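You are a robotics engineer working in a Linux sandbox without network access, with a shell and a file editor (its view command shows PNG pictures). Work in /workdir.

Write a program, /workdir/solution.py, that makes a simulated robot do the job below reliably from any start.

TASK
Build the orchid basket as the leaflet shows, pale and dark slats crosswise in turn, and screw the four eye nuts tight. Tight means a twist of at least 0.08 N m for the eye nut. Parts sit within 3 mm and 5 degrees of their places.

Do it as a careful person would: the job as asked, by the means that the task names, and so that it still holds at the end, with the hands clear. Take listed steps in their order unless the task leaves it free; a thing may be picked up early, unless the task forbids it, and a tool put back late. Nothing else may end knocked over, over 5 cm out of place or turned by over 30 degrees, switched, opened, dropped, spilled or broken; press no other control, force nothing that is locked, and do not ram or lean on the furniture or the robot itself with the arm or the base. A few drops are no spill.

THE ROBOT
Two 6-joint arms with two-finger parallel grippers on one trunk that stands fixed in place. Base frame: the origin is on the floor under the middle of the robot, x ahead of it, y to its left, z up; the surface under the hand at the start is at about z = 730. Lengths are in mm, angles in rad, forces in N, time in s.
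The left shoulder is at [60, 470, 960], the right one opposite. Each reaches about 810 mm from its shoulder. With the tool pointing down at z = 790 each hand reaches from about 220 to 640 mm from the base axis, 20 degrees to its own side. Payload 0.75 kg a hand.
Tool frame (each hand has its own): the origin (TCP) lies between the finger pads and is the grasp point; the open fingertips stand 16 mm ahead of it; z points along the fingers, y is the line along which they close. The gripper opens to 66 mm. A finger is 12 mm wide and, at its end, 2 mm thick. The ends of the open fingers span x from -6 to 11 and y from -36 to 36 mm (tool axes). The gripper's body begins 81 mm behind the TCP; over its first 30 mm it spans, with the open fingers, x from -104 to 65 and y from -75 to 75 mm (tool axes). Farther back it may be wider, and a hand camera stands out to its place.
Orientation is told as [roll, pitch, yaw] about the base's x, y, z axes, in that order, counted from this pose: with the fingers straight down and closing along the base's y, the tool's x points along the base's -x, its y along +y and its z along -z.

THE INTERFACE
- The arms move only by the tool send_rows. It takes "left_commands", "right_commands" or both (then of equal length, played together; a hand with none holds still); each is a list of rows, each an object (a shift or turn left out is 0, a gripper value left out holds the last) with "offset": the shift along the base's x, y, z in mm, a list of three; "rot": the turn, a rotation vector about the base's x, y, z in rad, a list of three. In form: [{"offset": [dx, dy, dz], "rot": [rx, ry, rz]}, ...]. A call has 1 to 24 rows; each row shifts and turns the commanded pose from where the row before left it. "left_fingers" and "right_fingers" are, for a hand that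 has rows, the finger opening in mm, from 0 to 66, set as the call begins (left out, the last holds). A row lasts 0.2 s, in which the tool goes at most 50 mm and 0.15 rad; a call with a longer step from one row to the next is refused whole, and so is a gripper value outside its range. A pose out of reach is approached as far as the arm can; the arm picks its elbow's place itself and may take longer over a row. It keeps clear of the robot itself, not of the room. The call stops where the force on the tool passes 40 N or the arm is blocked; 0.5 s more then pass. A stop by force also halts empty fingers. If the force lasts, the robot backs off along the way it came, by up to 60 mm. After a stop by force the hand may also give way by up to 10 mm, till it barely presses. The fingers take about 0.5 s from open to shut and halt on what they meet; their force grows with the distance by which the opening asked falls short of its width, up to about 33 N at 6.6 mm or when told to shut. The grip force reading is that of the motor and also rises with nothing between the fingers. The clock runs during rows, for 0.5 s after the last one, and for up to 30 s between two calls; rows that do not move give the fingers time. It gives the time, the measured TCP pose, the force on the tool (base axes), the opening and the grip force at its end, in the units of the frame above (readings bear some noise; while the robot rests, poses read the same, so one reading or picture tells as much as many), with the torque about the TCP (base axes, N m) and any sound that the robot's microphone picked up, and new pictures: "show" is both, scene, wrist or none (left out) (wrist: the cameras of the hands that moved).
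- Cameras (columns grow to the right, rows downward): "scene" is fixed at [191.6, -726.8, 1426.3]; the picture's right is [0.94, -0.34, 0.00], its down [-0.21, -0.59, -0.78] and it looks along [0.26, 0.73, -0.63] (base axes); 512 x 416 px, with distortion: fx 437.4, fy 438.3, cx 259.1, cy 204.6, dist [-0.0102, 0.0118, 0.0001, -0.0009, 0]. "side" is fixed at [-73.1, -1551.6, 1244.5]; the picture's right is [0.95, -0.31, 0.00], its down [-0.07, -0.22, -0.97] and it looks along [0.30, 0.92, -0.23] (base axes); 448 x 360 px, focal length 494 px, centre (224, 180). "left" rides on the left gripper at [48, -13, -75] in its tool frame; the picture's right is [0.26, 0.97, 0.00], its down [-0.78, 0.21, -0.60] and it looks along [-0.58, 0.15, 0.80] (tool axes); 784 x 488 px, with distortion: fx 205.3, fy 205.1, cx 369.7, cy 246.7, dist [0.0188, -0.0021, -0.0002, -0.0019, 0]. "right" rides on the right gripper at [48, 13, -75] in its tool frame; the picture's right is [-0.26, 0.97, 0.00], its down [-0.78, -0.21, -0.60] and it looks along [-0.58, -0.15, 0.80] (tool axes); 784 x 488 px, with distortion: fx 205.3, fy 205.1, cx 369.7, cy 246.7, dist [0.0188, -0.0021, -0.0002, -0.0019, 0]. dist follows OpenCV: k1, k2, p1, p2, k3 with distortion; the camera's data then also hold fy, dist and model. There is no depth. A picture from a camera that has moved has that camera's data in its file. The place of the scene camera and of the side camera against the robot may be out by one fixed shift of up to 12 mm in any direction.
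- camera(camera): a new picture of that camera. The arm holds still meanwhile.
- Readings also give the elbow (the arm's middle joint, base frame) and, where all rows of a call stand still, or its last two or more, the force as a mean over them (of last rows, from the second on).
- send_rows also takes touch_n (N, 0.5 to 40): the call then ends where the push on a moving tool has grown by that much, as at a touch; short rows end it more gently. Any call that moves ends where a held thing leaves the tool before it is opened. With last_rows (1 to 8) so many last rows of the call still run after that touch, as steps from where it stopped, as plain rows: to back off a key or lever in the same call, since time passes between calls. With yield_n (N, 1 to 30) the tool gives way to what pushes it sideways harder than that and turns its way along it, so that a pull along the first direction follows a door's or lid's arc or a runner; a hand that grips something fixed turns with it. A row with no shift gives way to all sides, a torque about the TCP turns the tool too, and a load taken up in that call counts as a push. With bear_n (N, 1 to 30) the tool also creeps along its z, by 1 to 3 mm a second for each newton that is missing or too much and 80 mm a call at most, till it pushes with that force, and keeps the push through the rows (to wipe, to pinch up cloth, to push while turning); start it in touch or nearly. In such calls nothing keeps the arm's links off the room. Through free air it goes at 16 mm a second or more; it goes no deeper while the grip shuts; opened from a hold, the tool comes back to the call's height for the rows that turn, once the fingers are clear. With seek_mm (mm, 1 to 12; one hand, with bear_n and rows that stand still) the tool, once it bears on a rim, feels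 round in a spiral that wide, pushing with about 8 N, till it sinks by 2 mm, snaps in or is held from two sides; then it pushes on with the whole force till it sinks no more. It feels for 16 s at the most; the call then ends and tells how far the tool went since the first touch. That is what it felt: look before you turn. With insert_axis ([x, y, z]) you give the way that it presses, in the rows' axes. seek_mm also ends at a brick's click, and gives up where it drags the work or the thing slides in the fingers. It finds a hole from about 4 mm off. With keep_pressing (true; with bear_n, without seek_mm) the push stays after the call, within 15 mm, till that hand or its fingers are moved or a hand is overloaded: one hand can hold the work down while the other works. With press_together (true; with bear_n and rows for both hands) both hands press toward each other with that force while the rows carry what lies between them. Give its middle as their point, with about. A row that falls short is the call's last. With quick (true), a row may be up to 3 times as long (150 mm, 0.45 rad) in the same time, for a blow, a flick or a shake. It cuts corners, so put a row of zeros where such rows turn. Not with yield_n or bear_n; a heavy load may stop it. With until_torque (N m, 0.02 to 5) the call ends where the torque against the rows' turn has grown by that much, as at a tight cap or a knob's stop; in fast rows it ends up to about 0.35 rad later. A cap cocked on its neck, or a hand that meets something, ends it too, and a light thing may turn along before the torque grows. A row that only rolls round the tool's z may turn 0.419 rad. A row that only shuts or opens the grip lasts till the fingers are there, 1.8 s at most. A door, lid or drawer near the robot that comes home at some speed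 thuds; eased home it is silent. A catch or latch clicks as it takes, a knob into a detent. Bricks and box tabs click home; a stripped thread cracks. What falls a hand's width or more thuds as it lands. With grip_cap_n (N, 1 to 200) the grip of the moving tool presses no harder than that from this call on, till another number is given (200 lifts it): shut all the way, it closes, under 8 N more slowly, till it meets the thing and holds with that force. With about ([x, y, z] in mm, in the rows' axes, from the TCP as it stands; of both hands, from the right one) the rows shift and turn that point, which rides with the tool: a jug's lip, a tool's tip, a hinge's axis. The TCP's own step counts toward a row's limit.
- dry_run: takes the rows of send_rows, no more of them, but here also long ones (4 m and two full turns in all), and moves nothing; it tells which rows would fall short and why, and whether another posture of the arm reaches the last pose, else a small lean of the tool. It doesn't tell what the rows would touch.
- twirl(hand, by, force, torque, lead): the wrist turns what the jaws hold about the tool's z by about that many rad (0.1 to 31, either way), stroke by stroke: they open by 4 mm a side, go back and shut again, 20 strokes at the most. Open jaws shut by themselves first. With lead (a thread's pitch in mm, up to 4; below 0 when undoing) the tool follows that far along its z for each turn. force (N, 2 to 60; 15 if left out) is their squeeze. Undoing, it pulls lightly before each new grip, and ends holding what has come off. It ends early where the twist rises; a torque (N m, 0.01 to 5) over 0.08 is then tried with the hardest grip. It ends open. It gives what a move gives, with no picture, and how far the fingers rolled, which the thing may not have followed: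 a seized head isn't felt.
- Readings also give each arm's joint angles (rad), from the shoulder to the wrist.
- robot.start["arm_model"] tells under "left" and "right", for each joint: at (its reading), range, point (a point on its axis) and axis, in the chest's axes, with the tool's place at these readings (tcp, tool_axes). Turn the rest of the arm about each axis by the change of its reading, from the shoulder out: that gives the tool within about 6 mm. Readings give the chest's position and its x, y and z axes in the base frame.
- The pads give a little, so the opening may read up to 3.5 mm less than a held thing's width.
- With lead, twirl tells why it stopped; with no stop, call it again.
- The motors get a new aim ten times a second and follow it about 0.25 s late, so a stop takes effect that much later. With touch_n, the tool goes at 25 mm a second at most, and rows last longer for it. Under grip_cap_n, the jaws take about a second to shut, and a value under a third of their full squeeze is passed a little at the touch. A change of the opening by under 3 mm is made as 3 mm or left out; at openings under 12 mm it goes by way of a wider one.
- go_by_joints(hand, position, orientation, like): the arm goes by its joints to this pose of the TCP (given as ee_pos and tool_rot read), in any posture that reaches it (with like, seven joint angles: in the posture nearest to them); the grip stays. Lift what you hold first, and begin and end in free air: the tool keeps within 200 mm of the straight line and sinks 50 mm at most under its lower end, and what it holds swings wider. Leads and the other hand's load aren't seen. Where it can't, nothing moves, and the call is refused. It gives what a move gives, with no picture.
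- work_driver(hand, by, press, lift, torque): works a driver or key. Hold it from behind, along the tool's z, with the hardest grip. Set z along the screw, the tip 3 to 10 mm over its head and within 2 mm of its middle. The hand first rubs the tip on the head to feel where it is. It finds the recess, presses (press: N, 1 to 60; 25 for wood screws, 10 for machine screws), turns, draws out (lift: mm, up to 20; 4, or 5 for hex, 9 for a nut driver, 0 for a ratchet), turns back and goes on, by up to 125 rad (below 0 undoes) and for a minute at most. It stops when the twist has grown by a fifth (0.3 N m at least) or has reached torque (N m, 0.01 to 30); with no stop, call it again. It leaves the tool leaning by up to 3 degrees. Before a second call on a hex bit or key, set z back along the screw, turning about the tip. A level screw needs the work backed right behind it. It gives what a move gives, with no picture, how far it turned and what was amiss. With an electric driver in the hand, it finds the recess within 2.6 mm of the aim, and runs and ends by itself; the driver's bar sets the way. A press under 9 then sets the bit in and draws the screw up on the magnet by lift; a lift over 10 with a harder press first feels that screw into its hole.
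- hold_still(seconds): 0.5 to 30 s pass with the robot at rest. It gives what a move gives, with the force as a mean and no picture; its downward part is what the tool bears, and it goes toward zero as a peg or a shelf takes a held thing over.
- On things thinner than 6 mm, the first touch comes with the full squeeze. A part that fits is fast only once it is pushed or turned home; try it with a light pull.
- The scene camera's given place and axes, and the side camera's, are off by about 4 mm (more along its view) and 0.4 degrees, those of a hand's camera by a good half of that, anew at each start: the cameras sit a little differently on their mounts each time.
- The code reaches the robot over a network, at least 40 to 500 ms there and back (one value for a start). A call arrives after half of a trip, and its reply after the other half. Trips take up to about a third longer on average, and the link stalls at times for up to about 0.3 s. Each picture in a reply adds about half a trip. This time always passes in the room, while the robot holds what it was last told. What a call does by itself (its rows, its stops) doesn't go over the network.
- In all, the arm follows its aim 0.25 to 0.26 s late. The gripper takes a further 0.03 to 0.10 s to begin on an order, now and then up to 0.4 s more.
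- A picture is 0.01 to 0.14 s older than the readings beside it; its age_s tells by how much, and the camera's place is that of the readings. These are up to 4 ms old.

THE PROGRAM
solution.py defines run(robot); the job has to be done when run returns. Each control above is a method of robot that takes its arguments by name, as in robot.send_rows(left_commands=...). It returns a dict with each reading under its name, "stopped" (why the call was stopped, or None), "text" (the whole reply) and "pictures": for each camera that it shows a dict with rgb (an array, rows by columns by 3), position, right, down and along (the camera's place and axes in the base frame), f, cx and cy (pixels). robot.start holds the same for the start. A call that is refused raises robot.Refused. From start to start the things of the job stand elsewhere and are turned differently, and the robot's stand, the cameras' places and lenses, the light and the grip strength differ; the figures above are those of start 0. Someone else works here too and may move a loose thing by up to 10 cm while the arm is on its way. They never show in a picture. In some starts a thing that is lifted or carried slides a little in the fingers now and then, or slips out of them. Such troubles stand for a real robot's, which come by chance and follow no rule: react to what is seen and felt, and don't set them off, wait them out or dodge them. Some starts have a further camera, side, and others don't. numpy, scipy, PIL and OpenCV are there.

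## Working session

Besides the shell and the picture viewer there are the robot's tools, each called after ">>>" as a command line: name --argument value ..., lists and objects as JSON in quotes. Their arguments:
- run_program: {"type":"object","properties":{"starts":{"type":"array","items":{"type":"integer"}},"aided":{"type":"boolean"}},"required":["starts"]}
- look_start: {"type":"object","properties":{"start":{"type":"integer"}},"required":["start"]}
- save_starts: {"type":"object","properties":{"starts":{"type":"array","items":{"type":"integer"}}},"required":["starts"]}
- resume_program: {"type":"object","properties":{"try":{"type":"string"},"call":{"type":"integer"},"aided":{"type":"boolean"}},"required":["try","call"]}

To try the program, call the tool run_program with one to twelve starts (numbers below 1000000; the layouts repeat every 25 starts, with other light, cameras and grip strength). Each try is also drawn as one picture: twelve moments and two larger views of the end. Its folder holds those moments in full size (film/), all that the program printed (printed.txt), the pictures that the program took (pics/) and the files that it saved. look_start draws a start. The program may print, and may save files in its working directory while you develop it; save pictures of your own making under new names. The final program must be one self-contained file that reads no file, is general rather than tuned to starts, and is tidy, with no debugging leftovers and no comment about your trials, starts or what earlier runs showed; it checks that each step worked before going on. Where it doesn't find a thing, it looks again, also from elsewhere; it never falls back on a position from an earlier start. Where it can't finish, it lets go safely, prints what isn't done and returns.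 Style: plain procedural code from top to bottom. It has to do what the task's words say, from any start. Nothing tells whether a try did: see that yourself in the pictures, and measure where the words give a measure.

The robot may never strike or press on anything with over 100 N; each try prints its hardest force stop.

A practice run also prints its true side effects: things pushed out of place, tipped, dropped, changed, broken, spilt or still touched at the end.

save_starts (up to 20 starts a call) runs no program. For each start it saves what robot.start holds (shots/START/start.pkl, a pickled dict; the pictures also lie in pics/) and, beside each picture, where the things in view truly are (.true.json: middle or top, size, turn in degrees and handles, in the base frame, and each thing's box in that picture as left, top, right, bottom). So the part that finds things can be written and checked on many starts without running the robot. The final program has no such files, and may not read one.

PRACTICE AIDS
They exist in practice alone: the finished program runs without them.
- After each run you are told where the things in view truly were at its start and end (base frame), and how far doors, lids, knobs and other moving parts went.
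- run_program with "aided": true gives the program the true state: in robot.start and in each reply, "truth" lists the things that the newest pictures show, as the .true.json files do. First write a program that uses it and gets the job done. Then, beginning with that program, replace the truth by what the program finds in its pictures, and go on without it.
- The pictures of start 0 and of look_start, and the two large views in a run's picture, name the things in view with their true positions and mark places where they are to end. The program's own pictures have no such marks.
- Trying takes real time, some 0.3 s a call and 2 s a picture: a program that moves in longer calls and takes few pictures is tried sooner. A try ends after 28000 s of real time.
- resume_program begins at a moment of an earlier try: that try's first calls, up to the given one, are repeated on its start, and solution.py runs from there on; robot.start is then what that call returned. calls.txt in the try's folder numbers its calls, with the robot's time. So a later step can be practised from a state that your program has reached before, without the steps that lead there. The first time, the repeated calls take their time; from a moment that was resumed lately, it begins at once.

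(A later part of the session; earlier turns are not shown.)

```bash
cd /workdir; cat src/p2_cal.py src/p0_debug.py
```

```text
# ---------------------------------------------------------------- pictures

FINGER_SECTIONS = ((16, -3, 9, 2), (-42, -12, 23, 30), (-54, -12, 26, 33), (-76, -12, 22, 29))


def make_view(hand, picture, joints):
    image = cv2.GaussianBlur(picture['rgb'].astype(np.float32), (0, 0), 0.6)
    log = np.log(cv2.GaussianBlur(image, (0, 0), 0.6) + 4)
    red, yellow = log[..., 0] - log[..., 1], log[..., 1] - log[..., 2]
    bluish = (red[:200] < -0.06) & (yellow[:200] < 0.13) & (image[:200, :, 1] > 75)
    if bluish.sum() > 15000:
        W.cast[hand] = np.median(red[:200][bluish]) + 0.15, np.median(yellow[:200][bluish]) + 0.05
    red, yellow = red - W.cast[hand][0], yellow - W.cast[hand][1]
    u, _, vt = np.linalg.svd(np.array([picture['right'], picture['down'], picture['along']], float).T)
    told = shift(*picture['position'])
    told[:3, :3] = u @ vt
    view = SimpleNamespace(
        hand=hand, image=image, red=red, yellow=yellow, told=told, joints=joints,
        K=np.array([[picture['f'], 0, picture['cx']], [0, picture.get('fy', picture['f']), picture['cy']], [0, 0, 1]]),
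        dist=np.array(picture.get('dist', np.zeros(5)), float))
    view.pose = camera_pose(view, W.errors[hand])
    view.free = 1. - finger_mask(view)
    return view


def finger_mask(view):
    """The black pixels where the fingers should be."""
    mask, half = np.zeros(view.red.shape, np.uint8), W.reply[view.hand + '_grip_width'] / 2
    for side in (-1, 1):
        points = [[x, side * (half + y), z] for z, *across, thickness in FINGER_SECTIONS for x in across for y in (0, thickness)]
        cv2.fillConvexPoly(mask, cv2.convexHull(project(view, apply(tool(view.hand), points)).astype(np.int32)), 1)
    black = (view.image.max(2) < 120) & (np.abs(view.red) < 0.09) & (np.abs(view.yellow) < 0.14)
    black = cv2.morphologyEx(black.astype(np.uint8), cv2.MORPH_OPEN, np.ones((5, 5), np.uint8))
    return cv2.dilate(black * cv2.dilate(mask, np.ones((13, 13), np.uint8)), np.ones((9, 9), np.uint8)).astype(np.float32)


def camera_pose(view, errors):
    return correction(view.hand, view.joints, errors) @ view.told @ shift(*errors[9:12]) @ rot(*errors[12:15])


def project(view, points):
    p = apply(inv(view.pose), points)
    depth = np.maximum(p[..., 2], 1e-3)
    x, y = p[..., 0] / depth, p[..., 1] / depth
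    k1, k2, p1, p2, k3 = view.dist
    r = np.minimum(x * x + y * y, 7)
    gain = 1 + r * (k1 + r * (k2 + r * k3))
    u = view.K[0, 0] * (x * gain + 2 * p1 * x * y + p2 * (r + 2 * x * x)) + view.K[0, 2]
    v = view.K[1, 1] * (y * gain + p1 * (r + 2 * y * y) + 2 * p2 * x * y) + view.K[1, 2]
    return np.clip(np.stack([u, v], -1), -9e3, 9e3)


def sample(image, pixels):
    """The image's values at these pixels, zero outside it."""
    count = pixels.size // 2
    flat = np.resize(pixels.astype(np.float32), (count // 256 + 1, 256, 2))
    values = cv2.remap(image, flat, None, cv2.INTER_LINEAR).reshape((-1,) + image.shape[2:])
    return values[:count].reshape(pixels.shape[:-1] + image.shape[2:])


MAP_CORNER, MAP_SIZE = np.array([120., -560]), (620, 1240)


def map_points(z, cell=1.):
    x, y = np.meshgrid(np.arange(0, MAP_SIZE[0], cell), np.arange(0, MAP_SIZE[1], cell), indexing='ij')
    return np.stack([x + MAP_CORNER[0], y + MAP_CORNER[1], np.full(x.shape, z)], -1)


def slant(view, points):
    """Tangent of the angle between the plumb line and the camera's ray to each point."""
    ray = points - view.pose[:3, 3]
    return norm(ray[..., :2]) / -ray[..., 2]


def is_mat(view):
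    return ((view.red < -0.07) & (view.red + view.yellow < -0.1) & (view.yellow > -0.22)).astype(np.float32)


# ---------------------------------------------------------------- calibration

def mat_texture(view, cell, margin):
    """The mat as seen from above, and where it is bare for this margin around."""
    points = map_points(MAT_Z, cell)
    pixels = project(view, points)
    seen = (sample(view.free, pixels) > 0.99) & (slant(view, points) < 1.3)
    if margin:
        bare = cv2.morphologyEx(sample(is_mat(view), pixels), cv2.MORPH_CLOSE, np.ones((3, 3), np.uint8)) > 0.5
        seen &= cv2.erode(bare.astype(np.uint8), np.ones((margin, margin), np.uint8)) > 0
    grey = np.log(sample(view.image, pixels).sum(2) + 10)
    weight = seen.astype(np.float32)
    fine, coarse = (cv2.GaussianBlur(grey * weight, (0, 0), s) / (cv2.GaussianBlur(weight, (0, 0), s) + 1e-4)
                    for s in (1., 7.))
    return (fine - coarse) * weight, weight


def match_textures(first, second, half, reach):
    """Pairs of map cells that show the same patch."""
    (a, seen_a), (b, seen_b) = first, second
    both = cv2.blur(seen_a * seen_b, (2 * half + 1,) * 2)
    wide, pairs = half + reach, []
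    for i in range(wide, a.shape[0] - wide, half):
        for j in range(wide, a.shape[1] - wide, half):
            if both[i, j] < 0.85:
                continue
            score = cv2.matchTemplate(b[i - wide:i + wide + 1, j - wide:j + wide + 1],
                                      a[i - half:i + half + 1, j - half:j + half + 1], cv2.TM_CCORR_NORMED)
            _, best, _, (n, m) = cv2.minMaxLoc(score)
            if best > 0.55 and 0 < m < 2 * reach and 0 < n < 2 * reach:
                peak = [0.5 * (s[0] - s[2]) / (s[0] - 2 * s[1] + s[2] - 1e-9)
                        for s in (score[m - 1:m + 2, n], score[m, n - 1:n + 2])]
                pairs.append([[i, j], [i + m - reach + peak[0], j + n - reach + peak[1]]])
    return np.array(pairs, float).reshape(-1, 2, 2)


def calibrate(views):
    """Fits both arms' errors so that all views show the mat in the same place; gives the misfit."""
    spread = np.tile([0.012] * 3 + [0.05] * 3 + [5.] * 3 + [2.5] * 3 + [0.005] * 3, 2)
    for cell, half, reach, margin, mixed in ((2, 14, 22, 0, False), (2, 10, 8, 3, False), (2, 12, 14, 3, True),
                                             (1, 14, 4, 9, True)):
        textures = [mat_texture(view, cell, margin) for view in views]
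        owners, rays = [], []
        for i, first in enumerate(views):
            for j, second in enumerate(views[:i]):
                if mixed or first.hand == second.hand:
                    pairs = match_textures(textures[i], textures[j], half, reach)
                    points = np.dstack([pairs * cell + MAP_CORNER, np.full((len(pairs), 2), MAT_Z)])
                    rays.append(np.stack([apply(inv(first.pose), points[:, 0]), apply(inv(second.pose), points[:, 1])], 1))
                    owners += [(i, j)] * len(pairs)
        if len(owners) < 60:
            return np.inf
        rays, owners = np.concatenate(rays), np.array(owners)

        def misfit(x, scale):
            errors = dict(zip(HANDS, (x * spread).reshape(2, -1)))
            poses = np.array([camera_pose(view, errors[view.hand]) for view in views])[owners]
            ways, eyes = np.einsum('nkij,nkj->nki', poses[..., :3, :3], rays), poses[..., :3, 3]
            spots = eyes[..., :2] + ways[..., :2] * (MAT_Z - eyes[..., 2:]) / ways[..., 2:]
            gaps = (spots[:, 0] - spots[:, 1]).ravel() / scale
            return np.r_[np.sign(gaps) * np.sqrt(np.log1p(gaps ** 2)), x]

        x = np.concatenate([W.errors[hand] for hand in HANDS]) / spread
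        for scale in (cell * reach / 4, cell * reach / 10):
            x = least_squares(misfit, x, args=(scale,), max_nfev=15).x
        W.errors = dict(zip(HANDS, (x * spread).reshape(2, -1)))
        for view in views:
            view.pose = camera_pose(view, W.errors[view.hand])
        left = np.median(np.abs(misfit(x, 1.)[:-30]))
        print('cal', len(rays), left)  #D
    return left
import pickle as _pk, time as _time, builtins as _bi
_log = []


def print(*a, **k):
    if not hasattr(W, 'robot'):
        return None if getattr(W, 'quiet', 0) else _bi.print(*a, **k)
    if not _log:
        _log.append(open('log.txt', 'w'))
    _bi.print(*a, file=_log[0], flush=True)
    if isinstance(a[0], str) and a[0].startswith(('Not done', 'Done')):
        _bi.print(*a)


def keep(hand, tag=''):
    W.shots += 1
    picture = dict(W.reply['pictures'][hand])
    picture['rgb'] = cv2.imencode('.png', np.ascontiguousarray(picture['rgb']))[1]
    _pk.dump(dict(h=hand, pic=picture, st={k: v for k, v in W.reply.items() if k not in ('pictures', 'text')},
                  errors=W.errors, call=W.calls, state={k: v for k, v in vars(W).items() if k not in ('robot', 'reply', 'errors', 'quiet', 'cloud')}), open('v%03d.pkl' % W.shots, 'wb'))
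    print('[v%03d call %d t=%.0f cpu=%.0f]' % (W.shots, W.calls, W.reply['time_s'], _time.process_time()))


def F(h):
    return np.array(W.reply[h + '_force']), np.array(W.reply[h + '_torque']), W.reply[h + '_grip_width'], W.reply[h + '_finger_force']


def rel(A, B):
    D = inv(B) @ A
    return np.r_[D[:3, 3], turn_of(D) * 1000]
```

```bash
cd /workdir; cat src/p3_see.py
```

```text
# ---------------------------------------------------------------- the parts

MAT = np.array([167., 428])
SLAT = np.array([90., 8, 7])
HOLE, HOLE_RADIUS, PIN_TOP, ROD_TOP = 72., 3., 22., 119.
TIE = np.array([6., 64, 3])
COLLAR_RADIUS, COLLAR_HEIGHT, RING_CENTRE, RING_RADIUS, RING_WIRE = 8.1, 10., 21., 10.5, 2.9
NUT_DROOP = np.arctan2(COLLAR_RADIUS - RING_WIRE, RING_CENTRE + RING_RADIUS - COLLAR_HEIGHT)


def block(kind, pose, half=SLAT, holes=True):
    return SimpleNamespace(kind=kind, pose=pose, half=half, holes=holes)


def moved(T, blocks):
    return [block(b.kind, T @ b.pose, b.half, b.holes) for b in blocks]


BASE = ([block('dark', shift(0, y, 7), holes=False) for y in (-HOLE, HOLE)]
        + [block('dark', shift(x, 0, TIE[2]), TIE, False) for x in (-48, 48)])
LAYERS = [[block('pale', lying(x, 0, 21, np.pi / 2)) for x in (-24, 24)]] + [
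    [block('dark', shift(0, side, 21 + 14 * n)) if n % 2 else block('pale', lying(side, 0, 21 + 14 * n, np.pi / 2))
     for side in (-HOLE, HOLE)] for n in range(7)]
SEATS = sum(LAYERS, [])
RODS = np.array([[x, y, 0] for x in (-HOLE, HOLE) for y in (-HOLE, HOLE)])


def nut_beads():
    """The eye nut as balls (x, y, z, radius): origin under its collar, ring in the x-z plane."""
    a = np.linspace(0, 2 * np.pi, 40, endpoint=False)
    c, s, one = np.cos(a), np.sin(a), np.ones(40)
    ring = np.c_[RING_RADIUS * c, 0 * c, RING_CENTRE + RING_RADIUS * s, RING_WIRE * one]
    rims = [np.c_[(COLLAR_RADIUS - 1.5) * c, (COLLAR_RADIUS - 1.5) * s, z * one, 1.5 * one]
            for z in (1.5, COLLAR_HEIGHT - 1.5)]
    core = np.c_[(COLLAR_RADIUS - 4.5) * c, (COLLAR_RADIUS - 4.5) * s, COLLAR_HEIGHT / 2 * one, 4.5 * one][::3]
    return np.concatenate([ring, core] + rims)


def nut_lying(x, y, yaw):
    """The collar's open end is at x, y; the ring lies toward yaw."""
    return (lying(x, y, MAT_Z + COLLAR_RADIUS * np.cos(NUT_DROOP) + COLLAR_HEIGHT * np.sin(NUT_DROOP), yaw)
            @ rot(y=np.pi / 2 + NUT_DROOP) @ rot(z=np.pi / 2))


def standing(nut_pose):
    return nut_pose[2, 2] > 0.9


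def on_side(slat_pose):
    return abs(slat_pose[2, 1]) > abs(slat_pose[2, 2])


def resting(thing):
    """The pose in which the thing would rest on the bare mat where it is."""
    T = thing.pose
    if thing.kind == 'nut':
        return T
    quarters = round(np.arctan2(T[2, 1], T[2, 2]) / (np.pi / 2))
    height = 0 if thing.kind == 'base' else SLAT[2 - quarters % 2]
    return lying(T[0, 3], T[1, 3], MAT_Z + height, yaw_of(T)) @ rot(x=quarters * np.pi / 2)


def is_propped(thing):
    """Tells whether a thing lies on others."""
    ends = [[x, y, 0] for x in (-SLAT[0], SLAT[0]) for y in ((-HOLE, HOLE) if thing.kind == 'base' else (0,))]
    return (apply(thing.pose, ends) - apply(resting(thing), ends))[:, 2].max() > 5


def base_thing():
    return SimpleNamespace(kind='base', pose=W.base)


def basket():
    return moved(W.base, BASE + W.built)


def loose_slats(but=None):
    return [block(t.kind, t.pose) for t in W.things if t.kind != 'nut' and t is not but]


# ---------------------------------------------------------------- fitting parts to pictures

def share_of(view, kind):
    """How far each pixel has the colour of this kind of thing, from 0 to 1."""
    def ramp(value, low, high):
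        return np.clip((value - low) / (high - low), 0, 1)

    dark = ramp(view.red - 0.75 * view.yellow, 0.02, 0.1) * ramp(view.red, 0.05, 0.13)
    brass = ramp(view.yellow - 1.6 * view.red, 0.15, 0.27) * ramp(view.yellow, 0.12, 0.42) * ramp(view.image[..., 2], 165, 135)
    pale = ramp(view.yellow, 0.13, 0.21) * (1 - dark) * (1 - brass)
    return {'dark': dark, 'nut': brass, 'pale': pale}[kind]


def cast_rays(eye, ways, blocks):
    """For each ray the kind of the first block that it meets, and after how many times its length."""
    nearest, kinds = np.full(len(ways), np.inf), np.full(len(ways), 'none')
    for b in blocks:
        start, local = apply(inv(b.pose), eye), ways @ b.pose[:3, :3] + 1e-12
        one, other = (-b.half - start) / local, (b.half - start) / local
        enter, leave = np.minimum(one, other).max(1), np.maximum(one, other).min(1)
        hit = (enter < leave) & (enter > 0) & (enter < nearest)
        nearest[hit], kinds[hit] = enter[hit], b.kind
    return kinds, nearest


def outline(b, eye):
    """Points on the block's edges as seen from the eye: where, the edge's way, a way into the block, and the sort.

    Sort 0 is the outline, 1 the rim of a hole, 2 the crease between the top and a side."""
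    seen_from, found = apply(inv(b.pose), eye), []
    upward = np.abs(b.pose[2, :3]).argmax()
    for axis in range(3):
        i, j = (axis + 1) % 3, (axis + 2) % 3
        along = np.linspace(2.5 - b.half[axis], b.half[axis] - 2.5, max(2, int(b.half[axis] / 2.5)) + 2 * (axis == 1))
        for si, sj in ((-1, -1), (-1, 1), (1, -1), (1, 1)):
            faces = int(si * seen_from[i] > b.half[i]) + int(sj * seen_from[j] > b.half[j])
            rows = np.zeros((len(along), 10))
            rows[:, [i, j, 3 + axis, 6 + i, 6 + j]] = si * b.half[i], sj * b.half[j], 1, -si, -sj
            rows[:, axis] = along
            if faces == 1:
                found.append(rows)
            elif faces == 2 and axis != upward:
                other = i + j - upward
                rows[:, [6 + upward, 9]] = 0, 2
                if (abs(seen_from[other]) - b.half[other]) > 0.25 * abs(seen_from[upward]):
                    found.append(rows)
    if b.holes:
        a = np.arange(16) * np.pi / 8
        out, face = np.c_[np.cos(a), np.sin(a), 0 * a], np.sign(seen_from[2]) * b.half[2]
        found += [np.c_[out * HOLE_RADIUS + [x, 0, face], -out[:, 1], out[:, 0], 0 * a, out, 1 + 0 * a] for x in (-HOLE, HOLE)]
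    rows = np.concatenate(found)
    return apply(b.pose, rows[:, :3]), rows[:, 3:6] @ b.pose[:3, :3].T, rows[:, 6:9] @ b.pose[:3, :3].T, rows[:, 9]


def visible_edges(view, blocks, others):
    """Edge points of the blocks that the picture should show, each with the colour mix that drops across it."""
    eye = view.pose[:3, 3]
    outlines = [outline(b, eye) for b in blocks]
    points, along, inward, sort = (np.concatenate(x) for x in zip(*outlines))
    kinds = np.concatenate([[b.kind] * len(o[0]) for b, o in zip(blocks, outlines)])
    pixels, ray = project(view, points), points - eye
    out = np.cross(along, ray)
    out *= (-np.sign((out * inward).sum(1)) / (norm(out) + 1e-9))[:, None]
    out /= (norm(project(view, points + 0.1 * out) - pixels) * 10 + 1e-9)[:, None]
    height, width = view.free.shape
    good = ((sample(view.free, pixels) > 0.99) & (norm(ray) < 430) & (ray @ view.pose[:3, 2] > 15)
            & (np.abs(pixels - [width / 2, height / 2]) < [width / 2 - 5, height / 2 - 5]).all(1))
    points, along, sort, kinds, ray, out = (x[good] for x in (points, along, sort, kinds, ray, out))
    scene = blocks + others
    good = cast_rays(eye, ray, scene)[1] > 1 - 1 / norm(ray)
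    inner, near, far = (cast_rays(eye, ray + step * out, scene)[0] for step in (-2.5, 0.5, 2.5))
    good &= (inner == kinds) & (near == far) & ((near == kinds) == (sort > 0)) | (sort == 1)
    mixes = np.array([[1, 0, -0.8], [1, 0, 0], [0, -0.5, -0.5], [0, 1, 0]])
    mix = mixes[np.select([sort == 1, sort == 2, kinds == 'dark', near == 'dark'], [0, 1, 2, 3], 0)]
    return SimpleNamespace(points=points[good], along=along[good], out=out[good], mix=mix[good],
                           hole=sort[good] == 1, crease=sort[good] == 2)


def seek_edges(view, edges, motion, reach):
    """Looks across each outline point, moved so, for the real edge; gives it, the way out, and whether it is there."""
    points = apply(motion, edges.points)
    pixels = project(view, points)
    along = project(view, points + 0.2 * edges.along) - pixels
    along /= norm(along)[:, None] + 1e-9
    out = np.c_[-along[:, 1], along[:, 0]]
    out *= np.sign(((project(view, points + edges.out) - pixels) * out).sum(1))[:, None]
    steps = np.arange(-reach - 2, reach + 2.1, 0.5)
    line = pixels[:, None] + steps[:, None] * out[:, None]
    sideways = (along * ~edges.hole[:, None])[:, None]
    profile = (sum(sample(view.image, line + k * sideways) for k in (-1.5, 0, 1.5)) / 3 * edges.mix[:, None]).sum(2)
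    drop, steps = profile[:, :-4] - profile[:, 4:], steps[2:-2]
    peak = (drop[:, 1:-1] >= drop[:, :-2]) & (drop[:, 1:-1] >= drop[:, 2:])
    k = (drop[:, 1:-1] * peak * np.exp(-0.8 * (steps[1:-1] / reach) ** 2)).argmax(1) + 1
    before, top, after = (drop[np.arange(len(k)), k + d] for d in (-1, 0, 1))
    offset = steps[k] + np.clip(0.25 * (before - after) / np.minimum(before - 2 * top + after, -1e-6), -0.5, 0.5)
    found = pixels + out * offset[:, None]
    there = (top > 7) & (top >= before) & (top >= after) & (sample(view.free, found + 2 * out) > 0.5)
    return found, out, there, offset


def nudged(T, x, axes, centre=(0, 0, 0)):
    """T shifted by x[:3] and turned about this point of it by x[3:], both along these axes."""
    frame = axes.copy()
    frame[:3, 3] = apply(T, centre)
    return frame @ shift(*x[:3]) @ rot(*x[3:]) @ inv(frame) @ T


ON_MAT = np.array([20, 20, 0.1, 0.001, 0.001, 0.2])
ASLANT = np.array([20, 20, 15, 0.03, 0.2, 0.2])
ANYHOW = np.array([20, 20, 15, 0.2, 0.2, 0.2])
NEAR, FAR = (8, 5, 3, 2, 2), (16, 12, 8, 5, 3, 2, 2)


def fit_blocks(views, T, blocks, others, spread=ON_MAT, reaches=NEAR, axes=np.eye(4)):
    """Moves the blocks as one from pose T onto the pictures' edges, as far as they are free along these axes.

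    Gives the pose and the shares of the outline and of the holes' rims that are met."""
    x = np.zeros(6)
    for step, reach in enumerate(reaches):
        now = nudged(T, x * spread, axes)
        if step in (0, len(reaches) - 2):
            drawn, all_edges = now, [(view, visible_edges(view, moved(now, blocks), others)) for view in views]
        data, hits, holes = [], [], []
        for view, edges in all_edges:
            if len(edges.points):
                found, out, there, offset = seek_edges(view, edges, now @ inv(drawn), reach)
                hits += list((there & (np.abs(offset) < 1))[~edges.crease])
                holes += list((there & (np.abs(offset) < 1.3))[edges.hole])
                there &= ~(edges.hole | edges.crease) | (reach <= 5)
                data.append((view, apply(inv(drawn), edges.points[there]), found[there], out[there]))
        if sum(len(d[1]) for d in data) < 12:
            return T, 0., 0.
        scale = max(0.5, reach / 4)

        def misfit(x):
            pose = nudged(T, x * spread, axes)
            gaps = np.concatenate([((project(view, apply(pose, points)) - found) * out).sum(1)
                                   for view, points, found, out in data]) / scale
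            return np.r_[np.sign(gaps) * np.sqrt(np.log1p(gaps ** 2)), x]

        x = least_squares(misfit, x, max_nfev=8).x
    return nudged(T, x * spread, axes), np.mean(hits), np.mean(holes or 0)


def fit_basket_around(views, T, pivot, others, spread):
    """The best fit of the basket from poses around T, shifted and turned about the pivot."""
    guesses = [shift(*pivot) @ lying(x, y, 0, turn) @ shift(*-pivot) @ T
               for x, y, turn in product((0, -14, 14), (0, -14, 14), (0, -0.12, 0.12))]
    return max((fit_blocks(views, guess, BASE + W.built, others, spread) for guess in guesses), key=lambda fit: fit[1])


def fit_slat_near(view, guesses, kind, others, spread, axes=np.eye(4)):
    """The best fit of a slat from these poses, by its outline and its holes."""
    fits = []
    for guess in guesses:
        fits.append(fit_blocks([view], guess, [block(kind, shift())], others, spread, NEAR, axes))
        if min(fits[-1][1:]) > 0.7:
            break
    print('  fits', np.array([f[1:] for f in fits]).ravel())  #D
    return max(fits, key=lambda fit: fit[1] + fit[2])


def nut_patch(view, T, others, size=30):
    """The rays around a nut at T that nothing hides, and how much brass each shows."""
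    eye, centre = view.pose[:3, 3], apply(T, [0, 0, 20])
    ahead = (centre - eye) / norm(centre - eye)
    across = np.cross(ahead, view.pose[:3, 1])
    across /= norm(across)
    a, b = (g.reshape(-1, 1) for g in np.meshgrid(*[np.arange(-size, size + 0.1, size / 30)] * 2))
    points = (centre + a * across + b * np.cross(ahead, across))[np.hypot(a, b)[:, 0] <= size]
    pixels, ways = project(view, points), points - eye
    clear = (sample(view.free, pixels) > 0.99) & (cast_rays(eye, ways, others)[1] > 1) & (ahead @ view.pose[:3, 2] > 0.2)
    return eye, (ways / norm(ways)[:, None])[clear], sample(share_of(view, 'nut'), pixels)[clear]


def nut_cover(T, eye, ways, blur):
    """How far a nut at T covers each ray."""
    beads = nut_beads()
    centres = apply(T, beads[:, :3]) - eye
    gap = (np.sqrt(np.maximum((centres ** 2).sum(1) - (ways @ centres.T) ** 2, 0)) - beads[:, 3]).min(1)
    return 0.5 - 0.5 * np.tanh(gap / blur)


def fit_nut(patches, T, spread, blurs=(2., 0.7), axes=np.eye(4)):
    """Moves a nut from pose T onto the brass, as far as it is free along these axes; gives the pose and their overlap."""
    brass = np.concatenate([patch[2] for patch in patches])
    if brass.sum() < 30:
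        return T, 0.

    def pose(x):
        return nudged(T, x * spread, axes, (0, 0, 18))

    def cover(x, blur):
        return np.concatenate([nut_cover(pose(x), eye, ways, blur) for eye, ways, _ in patches])

    x = np.zeros(6)
    for blur in blurs:
        x = least_squares(lambda x: np.r_[cover(x, blur) - brass, x], x, max_nfev=8).x
    drawn = cover(x, blurs[-1])
    return pose(x), np.minimum(drawn, brass).sum() / np.maximum(drawn, brass).sum()


NUT_ON_MAT = np.array([10, 10, 0.3, 0.01, 0.01, 1.])


def find_nut(views, x, y, others):
    """The pose of a nut that lies or stands near x, y, and how well it fits."""
    spot = np.array([x, y, MAT_Z + 8])
    patches = [nut_patch(view, shift(x, y, MAT_Z - 8), others, 36) for view in sorted(views, key=lambda v: norm(v.pose[:3, 3] - spot))]
    patches = [patch for patch in patches if len(patch[1]) > 1400][:3]
    if not patches:
        return shift(*spot), 0.
    rough = [(eye, ways[::5], brass[::5]) for eye, ways, brass in patches]
    yaws = np.arange(6) * np.pi / 3
    guesses = [nut_lying(x - 19 * np.cos(a), y - 19 * np.sin(a), a) for a in yaws] + [lying(x, y, MAT_Z, a) for a in yaws[:3]]
    best = max((fit_nut(rough, T, NUT_ON_MAT, (3., 1.)) for T in guesses), key=lambda fit: fit[1])
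    return fit_nut(patches, best[0], NUT_ON_MAT, (0.7,))


def find_nut_on(views, rod):
    """The pose of a nut on this rod, and how well it fits."""
    T = W.base @ shift(*RODS[rod][:2], ROD_TOP - 4.5)
    patches = [patch for patch in (nut_patch(view, T, [], 24) for view in nearest_views(views, T, 3)) if len(patch[1]) > 1000]
    if not patches:
        return T, 0.
    spread = np.array([1, 1, 4, 0.02, 0.02, 1])
    rough = [(eye, ways[::4], brass[::4]) for eye, ways, brass in patches]
    best = max((fit_nut(rough, T @ rot(z=yaw), spread, (3., 1.)) for yaw in np.arange(4) * np.pi / 4), key=lambda fit: fit[1])
    return fit_nut(patches, T @ rot(z=yaw_of(inv(T) @ best[0])), spread)


# ---------------------------------------------------------------- finding parts

def top_view(views, kind, top, bottom, hidden_by=()):
    """A map, in cells of 2 mm, of where this colour fills the heights from bottom to top."""
    total, weights = 0, 0.01
    upper, lower = map_points(top, 2), map_points(bottom, 2)
    for view in views:
        share, high, low = share_of(view, kind), project(view, upper), project(view, lower)
        weight = (sample(view.free, high) * sample(view.free, low) > 0.99) * np.exp(-2 * slant(view, upper) ** 2)
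        seen = weight > 0.02
        weight[seen] *= cast_rays(view.pose[:3, 3], upper[seen] - view.pose[:3, 3], hidden_by)[1] > 1
        total, weights = total + np.minimum(sample(share, high), sample(share, low)) * weight * seen, weights + weight * seen
    return (total / weights).astype(np.float32)


def matches(chart, blocks, least):
    """Places (x, y, yaw) where the map shows these blocks' footprint, best first."""
    cells = np.moveaxis(np.mgrid[-130:131:2, -130:131:2, :1][..., 0], 0, -1)
    best, turned = np.zeros(chart.shape), np.zeros(chart.shape)
    for yaw in np.arange(90) * np.pi / 90:
        gap = np.min([(np.abs(apply(inv(rot(z=yaw) @ b.pose), cells))[..., :2] - b.half[:2]).max(-1) for b in blocks], 0)
        inside, around = gap < -1, (gap > 1.5) & (gap < 6)
        score = cv2.filter2D(chart, -1, (inside / inside.sum() - around / around.sum()).astype(np.float32))
        turned[score > best] = yaw
        best = np.maximum(best, score)
    peaks = np.argwhere((best > least) & (best == cv2.dilate(best, np.ones((7, 7)))))
    return [(*(2 * p + MAP_CORNER), turned[tuple(p)]) for p in sorted(peaks, key=lambda p: -best[tuple(p)])]


def nearest_views(views, T, count=5):
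    def worth(view):
        points = apply(T, [[-80, 0, 0], [0, 0, 0], [80, 0, 0]])
        return (sample(view.free, project(view, points)) / norm(points - view.pose[:3, 3]) ** 2).sum()
    return sorted(views, key=worth)[-count:]


def overlaps(T, blocks):
    """Tells whether most of a slat at T lies within these blocks."""
    points = apply(T, np.outer(np.linspace(-85, 85, 18), [1, 0, 0]))
    inside = sum((np.abs(apply(inv(b.pose), points)) < b.half + 3).all(1) for b in blocks)
    return np.mean(inside > 0) > 0.15


def find_basket(views):
    """Sets W.base from the topmost whole layer's footprint, or from where the basket was."""
    level = BASE + W.built[:len(W.built) // 2 * 2]
    top = max(b.pose[2, 3] for b in level)
    level = BASE if top < 10 else [b for b in level if b.pose[2, 3] == top]
    chart = top_view(views, level[0].kind, MAT_Z + top + 6, MAT_Z + top - 5)
    former = 0 if W.base is None else yaw_of(W.base)
    guesses = [lying(x, y, MAT_Z, former + wrap(yaw - former, np.pi)) for x, y, yaw in matches(chart, level, 0.1)[:6]]
    if W.base is not None:
        guesses.append(resting(base_thing()))
    met = 0
    for spread in (ON_MAT, ANYHOW)[:1 if W.built else 2]:
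        if guesses and met < 0.8:
            T = max((fit_blocks(nearest_views(views, T), T, BASE + W.built, [], spread, FAR) for T in guesses), key=lambda fit: fit[1])[0]
            T, met, _ = fit_basket_around(nearest_views(views, T), T, T[:3, 3], [], spread)
            print('basket', T[:3, 3], T[2, :3], met)  #D
    if met < 0.7 - 0.01 * len(W.built):
        raise Trouble('the base is not to be seen')
    W.base = T
    if not is_propped(base_thing()):
        W.base = resting(base_thing())


def find_slat(views, kind, T):
    """A slat that lies about so, flat or on its side, on the mat or on other things, with a score for its fit."""
    views, others, found = nearest_views(views, T), basket() + loose_slats(), []
    slat, axes = [block(kind, shift())], rot(z=yaw_of(T))
    for guess, spread, reaches in ((lying(*T[:2, 3], MAT_Z + SLAT[2], yaw_of(T)), ON_MAT, NEAR[1:]), (T, ASLANT, FAR[1:])):
        pose, met, holes = fit_blocks(views, guess, slat, others, spread, reaches, axes)
        if holes < 0.25:
            (pose, met, _), holes = fit_blocks(views, shift(z=1) @ pose @ rot(x=np.pi / 2), slat, others, spread, NEAR[1:], axes), 0.45
        found.append(SimpleNamespace(kind=kind, pose=pose, score=met + holes - 0.15 * len(found)))
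        if met + holes > 1.6:
            break
    slat = max(found, key=lambda thing: thing.score)
    print(kind, slat.pose[:3, 3], round(yaw_of(slat.pose), 2), slat.pose[2, :3], np.array([t.score for t in found]))  #D
    if not is_propped(slat):
        slat.pose = resting(slat)
    return slat


def stray_slat(views, kind):
    """A rough pose for a slat of this kind, from the colour that no known part accounts for."""
    known = [block(b.kind, b.pose, b.half + 2) for b in basket() + loose_slats()]
    points = np.stack([map_points(MAT_Z + z, 5) for z in range(8, 135, 6)], 2)
    colours = [sample(share_of(view, kind) * view.free, project(view, points)) > 0.5 for view in views]
    chosen = (sum(colours) > 1) & (np.abs(apply(inv(W.mat), points))[..., :2] < MAT + 30).all(-1)
    points, votes = points[chosen], 0
    for view, coloured in zip(views, colours):
        eye, seen = view.pose[:3, 3], sample(view.free, project(view, points)) > 0.99
        kinds, depth = cast_rays(eye, points - eye, known)
        votes = votes + (seen & (depth > 1) & (slant(view, points) < 1.5)) * np.where(coloured[chosen], kinds != kind, -2)
    points = points[votes > 1]
    if len(points) < 20:
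        return None
    pairs = points[np.random.default_rng(0).integers(len(points), size=(400, 2))]
    near = [norm(np.cross(points - a, b - a)) < 10 * norm(b - a) for a, b in pairs if 40 < norm(b - a) < 190]
    points = points[max(near, key=np.sum, default=slice(None))]
    way = np.linalg.svd(points - points.mean(0), full_matrices=False)[2][0]
    middle = points.mean(0) + way * np.percentile((points - points.mean(0)) @ way, [2, 98]).mean()
    return lying(*middle, np.arctan2(way[1], way[0])) @ rot(y=-np.arcsin(way[2]))


def find_things(views):
    """Sets W.things to the loose slats and nuts in these views."""
    W.things, built = [], basket()

    def admit(slat):
        rivals = [t for t in W.things if overlaps(slat.pose, [block(t.kind, t.pose)])]
        if slat.score > max([1] + [t.score for t in rivals]) and not overlaps(slat.pose, built):
            W.things = [t for t in W.things if not any(t is rival for rival in rivals)] + [slat]

    for kind in ('pale', 'dark'):
        chart = top_view(views, kind, MAT_Z + 13, MAT_Z + 2, built[4:])
        for x, y, yaw in matches(chart, [block(kind, shift())], 0.35):
            if not overlaps(lying(x, y, MAT_Z + SLAT[2], yaw), built + loose_slats()):
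                admit(find_slat(views, kind, lying(x, y, MAT_Z + 2 * SLAT[2], yaw)))
    for kind in ('pale', 'dark'):
        wanted = sum(seat.kind == kind for seat in SEATS[len(W.built):])
        for _ in range(wanted - sum(t.kind == kind and t.score > 1.1 for t in W.things)):
            T = stray_slat(views, kind)
            print('stray', T if T is None else np.r_[T[:3, 3], T[:3, 0]])  #D
            if T is not None:
                admit(find_slat(views, kind, T))
        surplus = sorted((t for t in W.things if t.kind == kind), key=lambda t: -t.score)[wanted:]
        W.things = [t for t in W.things if not any(t is other for other in surplus)]
    chart = cv2.GaussianBlur(top_view(views, 'nut', MAT_Z + 8, MAT_Z + 8, built[4:]), (0, 0), 6)
    for peak in np.argwhere((chart > 0.12) & (chart == cv2.dilate(chart, np.ones((15, 15))))):
        T, met = find_nut(views, *(2 * peak + MAP_CORNER), built + loose_slats())
        print('nut', T[:3, 3], T[:3, 2], round(met, 2), chart[tuple(peak)])  #D
        if met > 0.4 and all(norm(t.pose[:3, 3] - T[:3, 3]) > 8 for t in W.things):
            W.things.append(SimpleNamespace(kind='nut', pose=T))


def find_mat(views):
    """Sets W.mat to the pose at which the mat's outline takes in the most of its colour."""
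    points, total, weights = map_points(MAT_Z, 2), 0, 0.01
    for view in views:
        pixels = project(view, points)
        weight = (sample(view.free, pixels) > 0.99) * np.exp(-2 * slant(view, points) ** 2)
        total, weights = total + sample(is_mat(view), pixels) * weight, weights + weight
    cells, middles, best = points[total / weights > 0.5], np.arange(-200, 700), 0
    for yaw in np.arange(-0.2, 0.2, 0.004):
        turned, middle = apply(rot(z=-yaw), cells)[:, :2], []
        for row, half in zip(np.sort(turned, 0).T, MAT):
            counts = np.searchsorted(row, middles + half) - np.searchsorted(row, middles - half)
            middle.append(middles[counts.argmax()])
        count = (np.abs(turned - middle) < MAT).all(1).sum()
        if count > best:
            best, W.mat = count, rot(z=yaw) @ shift(*middle, MAT_Z)
    if best < 15000:
        raise Trouble('the mat is not to be seen')
```

```bash
cd /workdir; cat src/p4_plan.py
```

```text
# ---------------------------------------------------------------- keeping clear

BODY = np.array([[-29., -79, -129, 29, 79, -77], [-108, -26, -154, -16, 26, -81], [16, -32, -104, 71, 32, -64],
                 [-45, -45, -250, 45, 45, -125]])
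FINGER = np.array([[-3., 0, 10, 9, 4.6, 16], [-4, 0, 4, 11, 6.2, 10], [-8, 0, -20, 20, 12.7, 4], [-12, 0, -81, 22, 29, -20]])
EXTENT = {'pale': np.r_[-SLAT, SLAT], 'dark': np.r_[-SLAT, SLAT], 'base': np.array([-90., -80, 0, 90, 80, 14]),
          'nut': np.array([-13.4, -8.1, 0, 13.4, 8.1, 34.4])}
ROBOT_EDGE = np.array([[165, y, z, 12] for y in range(-600, 601, 20) for z in (770, 805, 842)]
                      + [[120, side * y, z, 45] for side in (-1, 1) for y in (420, 470, 520) for z in (890, 940)], float)
SLAT_BEADS = np.array([[x, 0, 1, 8] for x in np.linspace(-84, 84, 29)])
MARKS = {'pale': SLAT_BEADS[::2, :3], 'dark': SLAT_BEADS[::2, :3], 'nut': [[0, 0, 3], [-8, 0, 21], [8, 0, 21], [0, 0, 29]]}
ROD_BEADS = np.array([[x, y, z, 2.5] for x, y, _ in RODS for z in np.arange(ROD_TOP - 2.5, 14, -8)])


def placed(T, beads):
    return np.c_[apply(T, beads[:, :3]), beads[:, 3]]


def beads_of(thing):
    if thing.kind == 'base':
        return basket_beads(thing.pose, W.built)
    return placed(thing.pose, nut_beads()[::3] if thing.kind == 'nut' else SLAT_BEADS)


def basket_beads(pose, built):
    nuts = [placed(shift(*RODS[n][:2], ROD_TOP), np.array([[0., 0, z, 14] for z in (5, 21)])) for n in W.turns]
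    return placed(pose, np.concatenate([ROD_BEADS] + nuts + [placed(b.pose, SLAT_BEADS) for b in BASE[:2] + built]))


def obstacles(*but):
    """Everything that a hand must miss, as balls (x, y, z, radius)."""
    parts = [t for t in W.things if not any(t is other for other in but)]
    if not any(other.kind == 'base' for other in but):
        parts.append(base_thing())
    return np.concatenate([beads_of(t) for t in parts] + [ROBOT_EDGE])


def corners(T, boxes):
    picks = np.array([[i, j, k] for i in (0, 3) for j in (1, 4) for k in (2, 5)])
    return apply(T, boxes[:, picks].reshape(-1, 3))


def overhang(thing):
    """How far a thing lies under the edge of the robot's stand."""
    return max(0, 186 - corners(thing.pose, EXTENT[thing.kind][None])[:, 0].min())


def gap_to(T, boxes, beads):
    points = apply(inv(T), beads[:, :3])[:, None]
    outside = np.maximum(np.maximum(boxes[:, :3] - points, points - boxes[:, 3:]), 0)
    return (np.sqrt((outside ** 2).sum(2).min(1)) - beads[:, 3]).min(initial=99)


def is_covered(thing):
    """Tells whether another part rests on this one."""
    return any(gap_to(shift(z=12) @ thing.pose, EXTENT[thing.kind][None], beads_of(t)) < -3
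               for t in W.things + [base_thing()] if is_propped(t) and t.pose[2, 3] > thing.pose[2, 3] - 6 * (t.kind == 'base'))


def is_clear(hand, T, width, beads, spare=0.):
    """Tells whether the hand can stand at T: in reach, off the mat, off these balls and within the workplace."""
    if not reachable(hand, T, spare):
        return False
    x, y, z = apply(inv(W.mat), corners(T, BODY)).T
    if z.min() < 2 or (x - 0.35 * z).max() > MAT[0] + 40 or np.maximum(y, -y - z).max() > MAT[1] + 125:
        return False
    finger = FINGER + np.array([0, 1, 0, 0, 1, 0]) * width / 2
    boxes = np.concatenate([BODY, finger, finger[:, [0, 4, 2, 3, 1, 5]] * [1, -1, 1, 1, -1, 1]])
    return gap_to(T, boxes, beads[norm(beads[:, :3] - T[:3, 3] + 80 * T[:3, 2]) < 210]) > 1.5 + spare / 2


def can_work(hand, T, width, beads, spare=0.):
    """Tells whether the hand can come straight down to T."""
    return all(is_clear(hand, shift(z=z) @ T, width, beads, spare) for z in (0, 18, 45))


def raised(hand, T, z, upright=False):
    """The pose lifted to this height and drawn toward the shoulder as far as need be."""
    T = shift(z=max(0, z - T[2, 3])) @ T
    if upright:
        T[:3, :3] = Rotation.align_vectors([[0, 0, -1]], [T[:3, 2]])[0].as_matrix() @ T[:3, :3]
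    inward = (SHOULDER[hand] - T[:3, 3]) * [1, 1, 0]
    steps = [shift(*inward / norm(inward) * step) @ T for step in range(0, 200, 10)]
    return next((step for step in steps if reachable(hand, step)), T)


def way_to(hand, start, end, width, beads, load=None):
    """Poses that lead from start to end over all obstacles, as low as can be; load is a kind and its pose in the tool."""
    def passable(T, margin):
        gaps = np.array([T[:3, 3] - start[:3, 3], T[:3, 3] - end[:3, 3]])
        if norm(gaps).min() < 6:
            return True
        wider = beads + [0, 0, 0, min(margin, 0.4 * norm(gaps[:, :2]).min())]
        if not is_clear(hand, T, width, wider, -2):
            return False
        return not load or (corners(T @ load[1], EXTENT[load[0]][None])[:, 2].min() > MAT_Z + 8
                            and gap_to(T @ load[1], EXTENT[load[0]][None], wider) > 4)

    heights = [max(start[2, 3], end[2, 3])] + [z for z in (850, 905, 935, 965) if z > max(start[2, 3], end[2, 3])]
    for margin, detour, z, upright in product((12, 6, 1), (False, True), heights, (False, True)):
        poses = [raised(hand, T, z, flag) for T, flag in ((start, False), (start, upright), (end, upright), (end, False))]
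        if detour:
            poses[2:2] = [raised(hand, shift(x=max(0, 370 - T[0, 3])) @ T, z) for T in poses[1:3]]
        poses = [T for T, before in zip(poses + [end], [start] + poses) if not np.allclose(T, before)]
        if all(passable(T, margin) for a, b in zip([start] + poses, poses) for T in between(hand, a, b, 14)):
            return poses or [end]
    return None


# ---------------------------------------------------------------- choosing grasps and places

SLAT_GRIP = shift(-27, 0, 11) @ DOWN
COLLAR_GRIP = shift(z=18) @ DOWN
TURN_UP = ((-0.68, 0.93), (0.78, -0.8))
TIP_OVER = 0.92


def pinch(thing, point, yaw, lean, roll, size, width, lowest):
    """A grasp with the pads on this point of the thing and the lowest fingertip at this height.

    Its tool is where the hand comes to, its hold where the hand is once the pads have squared the thing."""
    T = rot(z=yaw) @ rot(x=roll) @ rot(y=-lean) @ DOWN
    pose = resting(thing)
    pad, point = np.array([3 + 3 * np.sin(lean), 0, 16]), apply(pose, point)
    tips = apply(T, [[x, y, 16] - pad for x in (-3, 9) for y in (-width / 2, width / 2)])
    pad[2] -= (point[2] + tips[:, 2].min() - lowest) / -T[2, 2]
    T[:3, 3] = point - T[:3, :3] @ pad
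    square = shift(*point) @ rot(z=yaw) @ rot(x=-roll) @ rot(z=-yaw) @ shift(*-point) @ T
    return SimpleNamespace(tool=inv(pose) @ T, hold=inv(pose) @ square, size=size, width=width, lean=lean)


def grip_at(G, size, width):
    return SimpleNamespace(tool=G, hold=G, size=size, width=width, lean=0.)


def needs_turning(thing):
    """Tells whether a nut is yet to be stood up, or a slat to be tipped off its side."""
    return not standing(thing.pose) if thing.kind == 'nut' else on_side(thing.pose)


def working_grasps(thing):
    """The grasps with which a thing can be fitted, or be turned the right way up."""
    flips = (0, np.pi)
    if thing.kind == 'nut' and needs_turning(thing):
        yaw = np.arctan2(thing.pose[1, 2], thing.pose[0, 2])
        return [pinch(thing, [0, 0, RING_CENTRE], yaw + np.pi * (lean > 0), lean, 0, 26.8, 40, MAT_Z - 0.5) for lean, _ in TURN_UP]
    if thing.kind == 'nut':
        return [grip_at(rot(z=flip) @ COLLAR_GRIP, 2 * COLLAR_RADIUS, 32) for flip in flips]
    if needs_turning(thing):
        return [pinch(thing, [0, 0, 0], yaw_of(thing.pose) + flip, 0, 0, 14, 26, MAT_Z + 9) for flip in flips]
    return [grip_at(rot(z=flip) @ shift(x=along) @ SLAT_GRIP, 16, width) for width in (30, 24) for along in (0, -8, 6) for flip in flips]


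def carrying_grasps(thing):
    """All grasps by which a thing can be moved, the plainest first."""
    T, leans, flips = resting(thing), (0, -0.3, 0.3, -0.55, 0.55, -0.68, 0.78), (0, np.pi)
    if thing.kind == 'base':
        ways = [(abs(lean) + abs(turn), (rod + [0, 0, ROD_TOP - 16], yaw_of(T) + np.arctan2(rod[0], -rod[1]) + turn + flip, lean, 0, 5, 24,
                                        MAT_Z + ROD_TOP - 30)) for rod in RODS for turn in (0, -0.8, 0.8, 1.57) for lean in leans[:3] for flip in flips]
    elif thing.kind != 'nut':
        size = 2 * SLAT[2 if on_side(T) else 1]
        ways = [(abs(lean) + 2 * abs(roll) + abs(x) / 150 - width / 60, ([x, 0, 0], yaw_of(T) + flip, lean, roll, size, width, MAT_Z + 2 - 6 * abs(roll)))
                for x in (0, -27, 27, -55, 55) for lean in leans for roll in (0, -0.15, 0.15, -0.3, 0.3, -0.48, 0.48) for flip in flips for width in (30, 23)]
    elif standing(T):
        ways = [(abs(lean) + turn, ([0, 0, RING_CENTRE], yaw_of(T) + turn + flip, lean, 0, size, size + 16, MAT_Z + 12))
                for turn, size in ((0, 5.8), (np.pi / 2, 26.8)) for lean in leans for flip in flips]
    else:
        yaw = np.arctan2(T[1, 2], T[0, 2])
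        ways = [(abs(lean) + abs(turn) / 3 - room / 40, ([0, 0, along], yaw + turn + flip, lean, 0, size, size + room, MAT_Z - 0.5))
                for turn, along, size in [(np.pi / 2, 16.5, 34.4)] + [(turn, 21, 26.8) for turn in (0, -0.3, 0.3, -0.6, 0.6)]
                for lean in leans for flip in flips for room in (14, 8)]
    return [pinch(thing, *way) for _, way in sorted(ways, key=lambda way: way[0])]


def usable(hand, pose, grasps, beads, spare=0.):
    return (grasp for grasp in grasps if can_work(hand, pose @ grasp.tool, grasp.width, beads, spare))


def room_from(site, kind, spots):
    """By how much a thing, given by spots along it, keeps off the room that the basket needs at this site."""
    spots = apply(inv(site), spots)[..., :2]
    return np.minimum(np.abs(spots).max(-1).min(-1) - SLAT[0] - (24 if kind == 'nut' else 14), np.abs(spots.mean(-2)).max(-1) - 145)


def free_places(thing, beads, yaws):
    """Poses on the mat, with room around them and off the building site, the nearest first."""
    x, y, yaw = (a.ravel() for a in np.meshgrid(np.arange(10 - MAT[0], MAT[0], 12), np.arange(10 - MAT[1], MAT[1], 12), yaws))
    own = np.r_[apply(inv(W.mat), thing.pose[:3, 3])[:2], yaws[0]] + np.outer(np.arange(-80, 81, 4), [np.cos(yaws[0]), np.sin(yaws[0]), 0])
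    x, y, yaw = np.c_[np.array([x, y, yaw]), own.T]
    tilt = rot(z=-yaws[0]) @ inv(W.mat) @ resting(thing)
    tilt[:2, 3] = 0
    marks = apply(tilt, MARKS[thing.kind])
    c, s = np.cos(yaw)[:, None], np.sin(yaw)[:, None]
    spots = np.stack([x[:, None] + c * marks[:, 0] - s * marks[:, 1], y[:, None] + s * marks[:, 0] + c * marks[:, 1]], -1)
    borne = spots if thing.kind == 'nut' else spots[:, 5:-5]
    good = (np.abs(borne) < MAT - (22 if thing.kind == 'nut' else 5)).all((1, 2))
    spots = apply(W.mat, np.dstack([spots, np.zeros(spots.shape[:2])]))
    good &= (room_from(W.site, thing.kind, spots) > 8) & (room_from(W.base, thing.kind, spots) > 8)
    room = np.zeros(len(good))
    room[good] = cKDTree(beads[:, :2]).query(spots[good][..., :2])[0].min(1)
    order = np.argsort(norm(spots.mean(1) - thing.pose[:3, 3]) + 20 * np.abs(wrap(yaw - yaws[0])) - 15 * np.minimum(room, 34))
    return [W.mat @ lying(x[n], y[n], 0, yaw[n]) @ tilt for n in order if room[n] > 23]


def heading(thing):
    way = thing.pose[:, 2] if thing.kind == 'nut' and not standing(thing.pose) else thing.pose[:, 0]
    return np.arctan2(way[1], way[0]) - yaw_of(W.mat)


def plan_move(thing, goals=('work', 'hand', 'any')):
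    """A hand, a grasp and a new place: at best one from which the left hand can use the thing."""
    beads = obstacles(thing)
    rest = [t for t in W.things if thing.kind == 'nut' and t.kind != 'nut']
    later = np.concatenate([obstacles(thing, *rest, base_thing()), basket_beads(W.site, SEATS)])
    grasps = carrying_grasps(thing)
    holds = [(hand, grasp) for hand in HANDS if not is_covered(thing) for grasp in islice(usable(hand, thing.pose, grasps, beads), 10)]
    places = free_places(thing, beads, np.r_[heading(thing), np.arange(8) * np.pi / 4]) if holds else []
    for goal in goals:
        takers, next_grasps = {'work': (HANDS[:1], working_grasps(thing)[:2]), 'hand': (HANDS, grasps[:2]), 'any': (HANDS, grasps[:40])}[goal]
        for place in places:
            fitting = [(hand, grasp) for hand, grasp in holds if reachable(hand, place @ grasp.hold, 2)]
            if fitting and any(next(usable(hand, place, next_grasps, later, 5), None) for hand in takers):
                for hand, grasp in fitting:
                    if can_work(hand, place @ grasp.hold, grasp.width, beads, 2):
                        print('plan', goal, thing.kind, thing.pose[:2, 3], place[:2, 3])  #D
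                        return hand, grasp, place
    return None


def plan_standing(nut, held, lean):
    """Where the left hand, at this lean, can set a nut that it holds so on its collar."""
    beads, upright = obstacles(nut), SimpleNamespace(kind='nut', pose=shift(*nut.pose[:2, 3], MAT_Z))
    balls = placed(hand_pose(0, 0, 0, 0, lean) @ held, nut_beads())
    foot, drop = (hand_pose(0, 0, 0, 0, lean) @ held)[:2, 3], (balls[:, 2] - balls[:, 3]).min()
    for place in free_places(upright, beads, np.arange(12) * np.pi / 6):
        T = place @ hand_pose(*-foot, -drop, 0, lean)
        stood = place @ rot(z=np.pi / 2)
        if (reachable('left', T, 12) and can_work('left', T, 44, beads, 3)
                and next(usable('left', stood, working_grasps(upright), beads, 6), None)):
            return T, stood
    return None


def plan_tipping(slat, grasp):
    """Where the left hand, rolled over, can set a slat that it holds so on one edge, for it to fall on its face."""
    beads = obstacles(slat)
    for place, side in product(free_places(slat, beads, np.r_[heading(slat), np.arange(8) * np.pi / 4]), (1, -1)):
        flat = SimpleNamespace(kind=slat.kind, pose=lying(*place[:2, 3], MAT_Z + SLAT[2], yaw_of(place)))
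        T = shift(z=SLAT[1] * (np.cos(TIP_OVER) - 1) + SLAT[2] * np.sin(TIP_OVER) - 1) @ place @ rot(x=side * TIP_OVER) @ grasp.hold
        if (reachable('left', T, 12) and can_work('left', T, grasp.width, beads, 4) and is_clear('left', T @ shift(z=-25), grasp.width, beads, 4)
                and next(usable('left', flat.pose, working_grasps(flat)[:2], beads, 6), None)):
            return T, flat.pose
    return None


def in_the_way(site):
    """The loose things that must go before the basket can stand at this site."""
    return [t for t in W.things if room_from(site, t.kind, apply(t.pose, MARKS[t.kind])) < 0]


def is_workable(site, spare=0.):
    rods = apply(site, RODS)
    distances = norm(rods[:, :2] - SHOULDER['left'][:2])
    return (distances.max() < 560 - 3 * spare and distances.min() > 200 + 3 * spare and rods[:, 0].min() > 205 + spare
            and site[1, 3] > 130 + 5 * spare
            and (np.abs(apply(inv(W.mat), rods)[:, :2]) < MAT + 3 - spare).all())


def plan_any(things):
    """One of these things, and a plan to move it."""
    for goals in (['work'], ['hand', 'any']):
        for thing in things:
            plan = plan_move(thing, goals)
            if plan:
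                return thing, plan
    return None


def plan_base_move():
    """The base as a thing, and a plan to carry it by one of its rods to the site."""
    base = base_thing()
    beads = obstacles(base)
    places = sorted((W.site @ rot(z=n * np.pi / 2) for n in range(4)), key=lambda T: norm(turn_of(inv(W.base) @ T)))
    return next(((base, ('left', grasp, place)) for grasp in usable('left', base.pose, carrying_grasps(base), beads, 2)
                 for place in places if can_work('left', place @ grasp.tool, grasp.width, beads, 4)), None)


def can_clear_site():
    """Tries the clearing of the site out in thought."""
    real, W.things = W.things, [SimpleNamespace(kind=t.kind, pose=t.pose) for t in W.things]
    for _ in in_the_way(W.site):
        move = plan_any(in_the_way(W.site))
        if not move:
            break
        move[0].pose = move[1][2]
    cleared = not in_the_way(W.site) and plan_base_move()
    W.things = real
    return cleared


def choose_site():
    """Sets W.site to a place within the left hand's reach for which few things must be moved."""
    def cost(site):
        return (len(in_the_way(site)) + abs(norm(site[:2, 3] - SHOULDER['left'][:2]) - 380) / 150
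                + site[0, 3] / 30 + max(0, 270 - site[1, 3]) / 50)

    sites = [W.mat @ shift(x, y) for x in np.arange(82 - MAT[0], MAT[0], 10) for y in np.arange(0, MAT[1], 11)]
    sites = sorted((site for site in sites if is_workable(site, 6)), key=cost)
    while sites:
        W.site = sites[0]
        print('site', W.site[:2, 3], len(in_the_way(W.site)))  #D
        if can_clear_site():
            return
        sites = [site for site in sites if norm(site[:2, 3] - W.site[:2, 3]) > 20]
    raise Trouble('the mat has no room for the basket')
```

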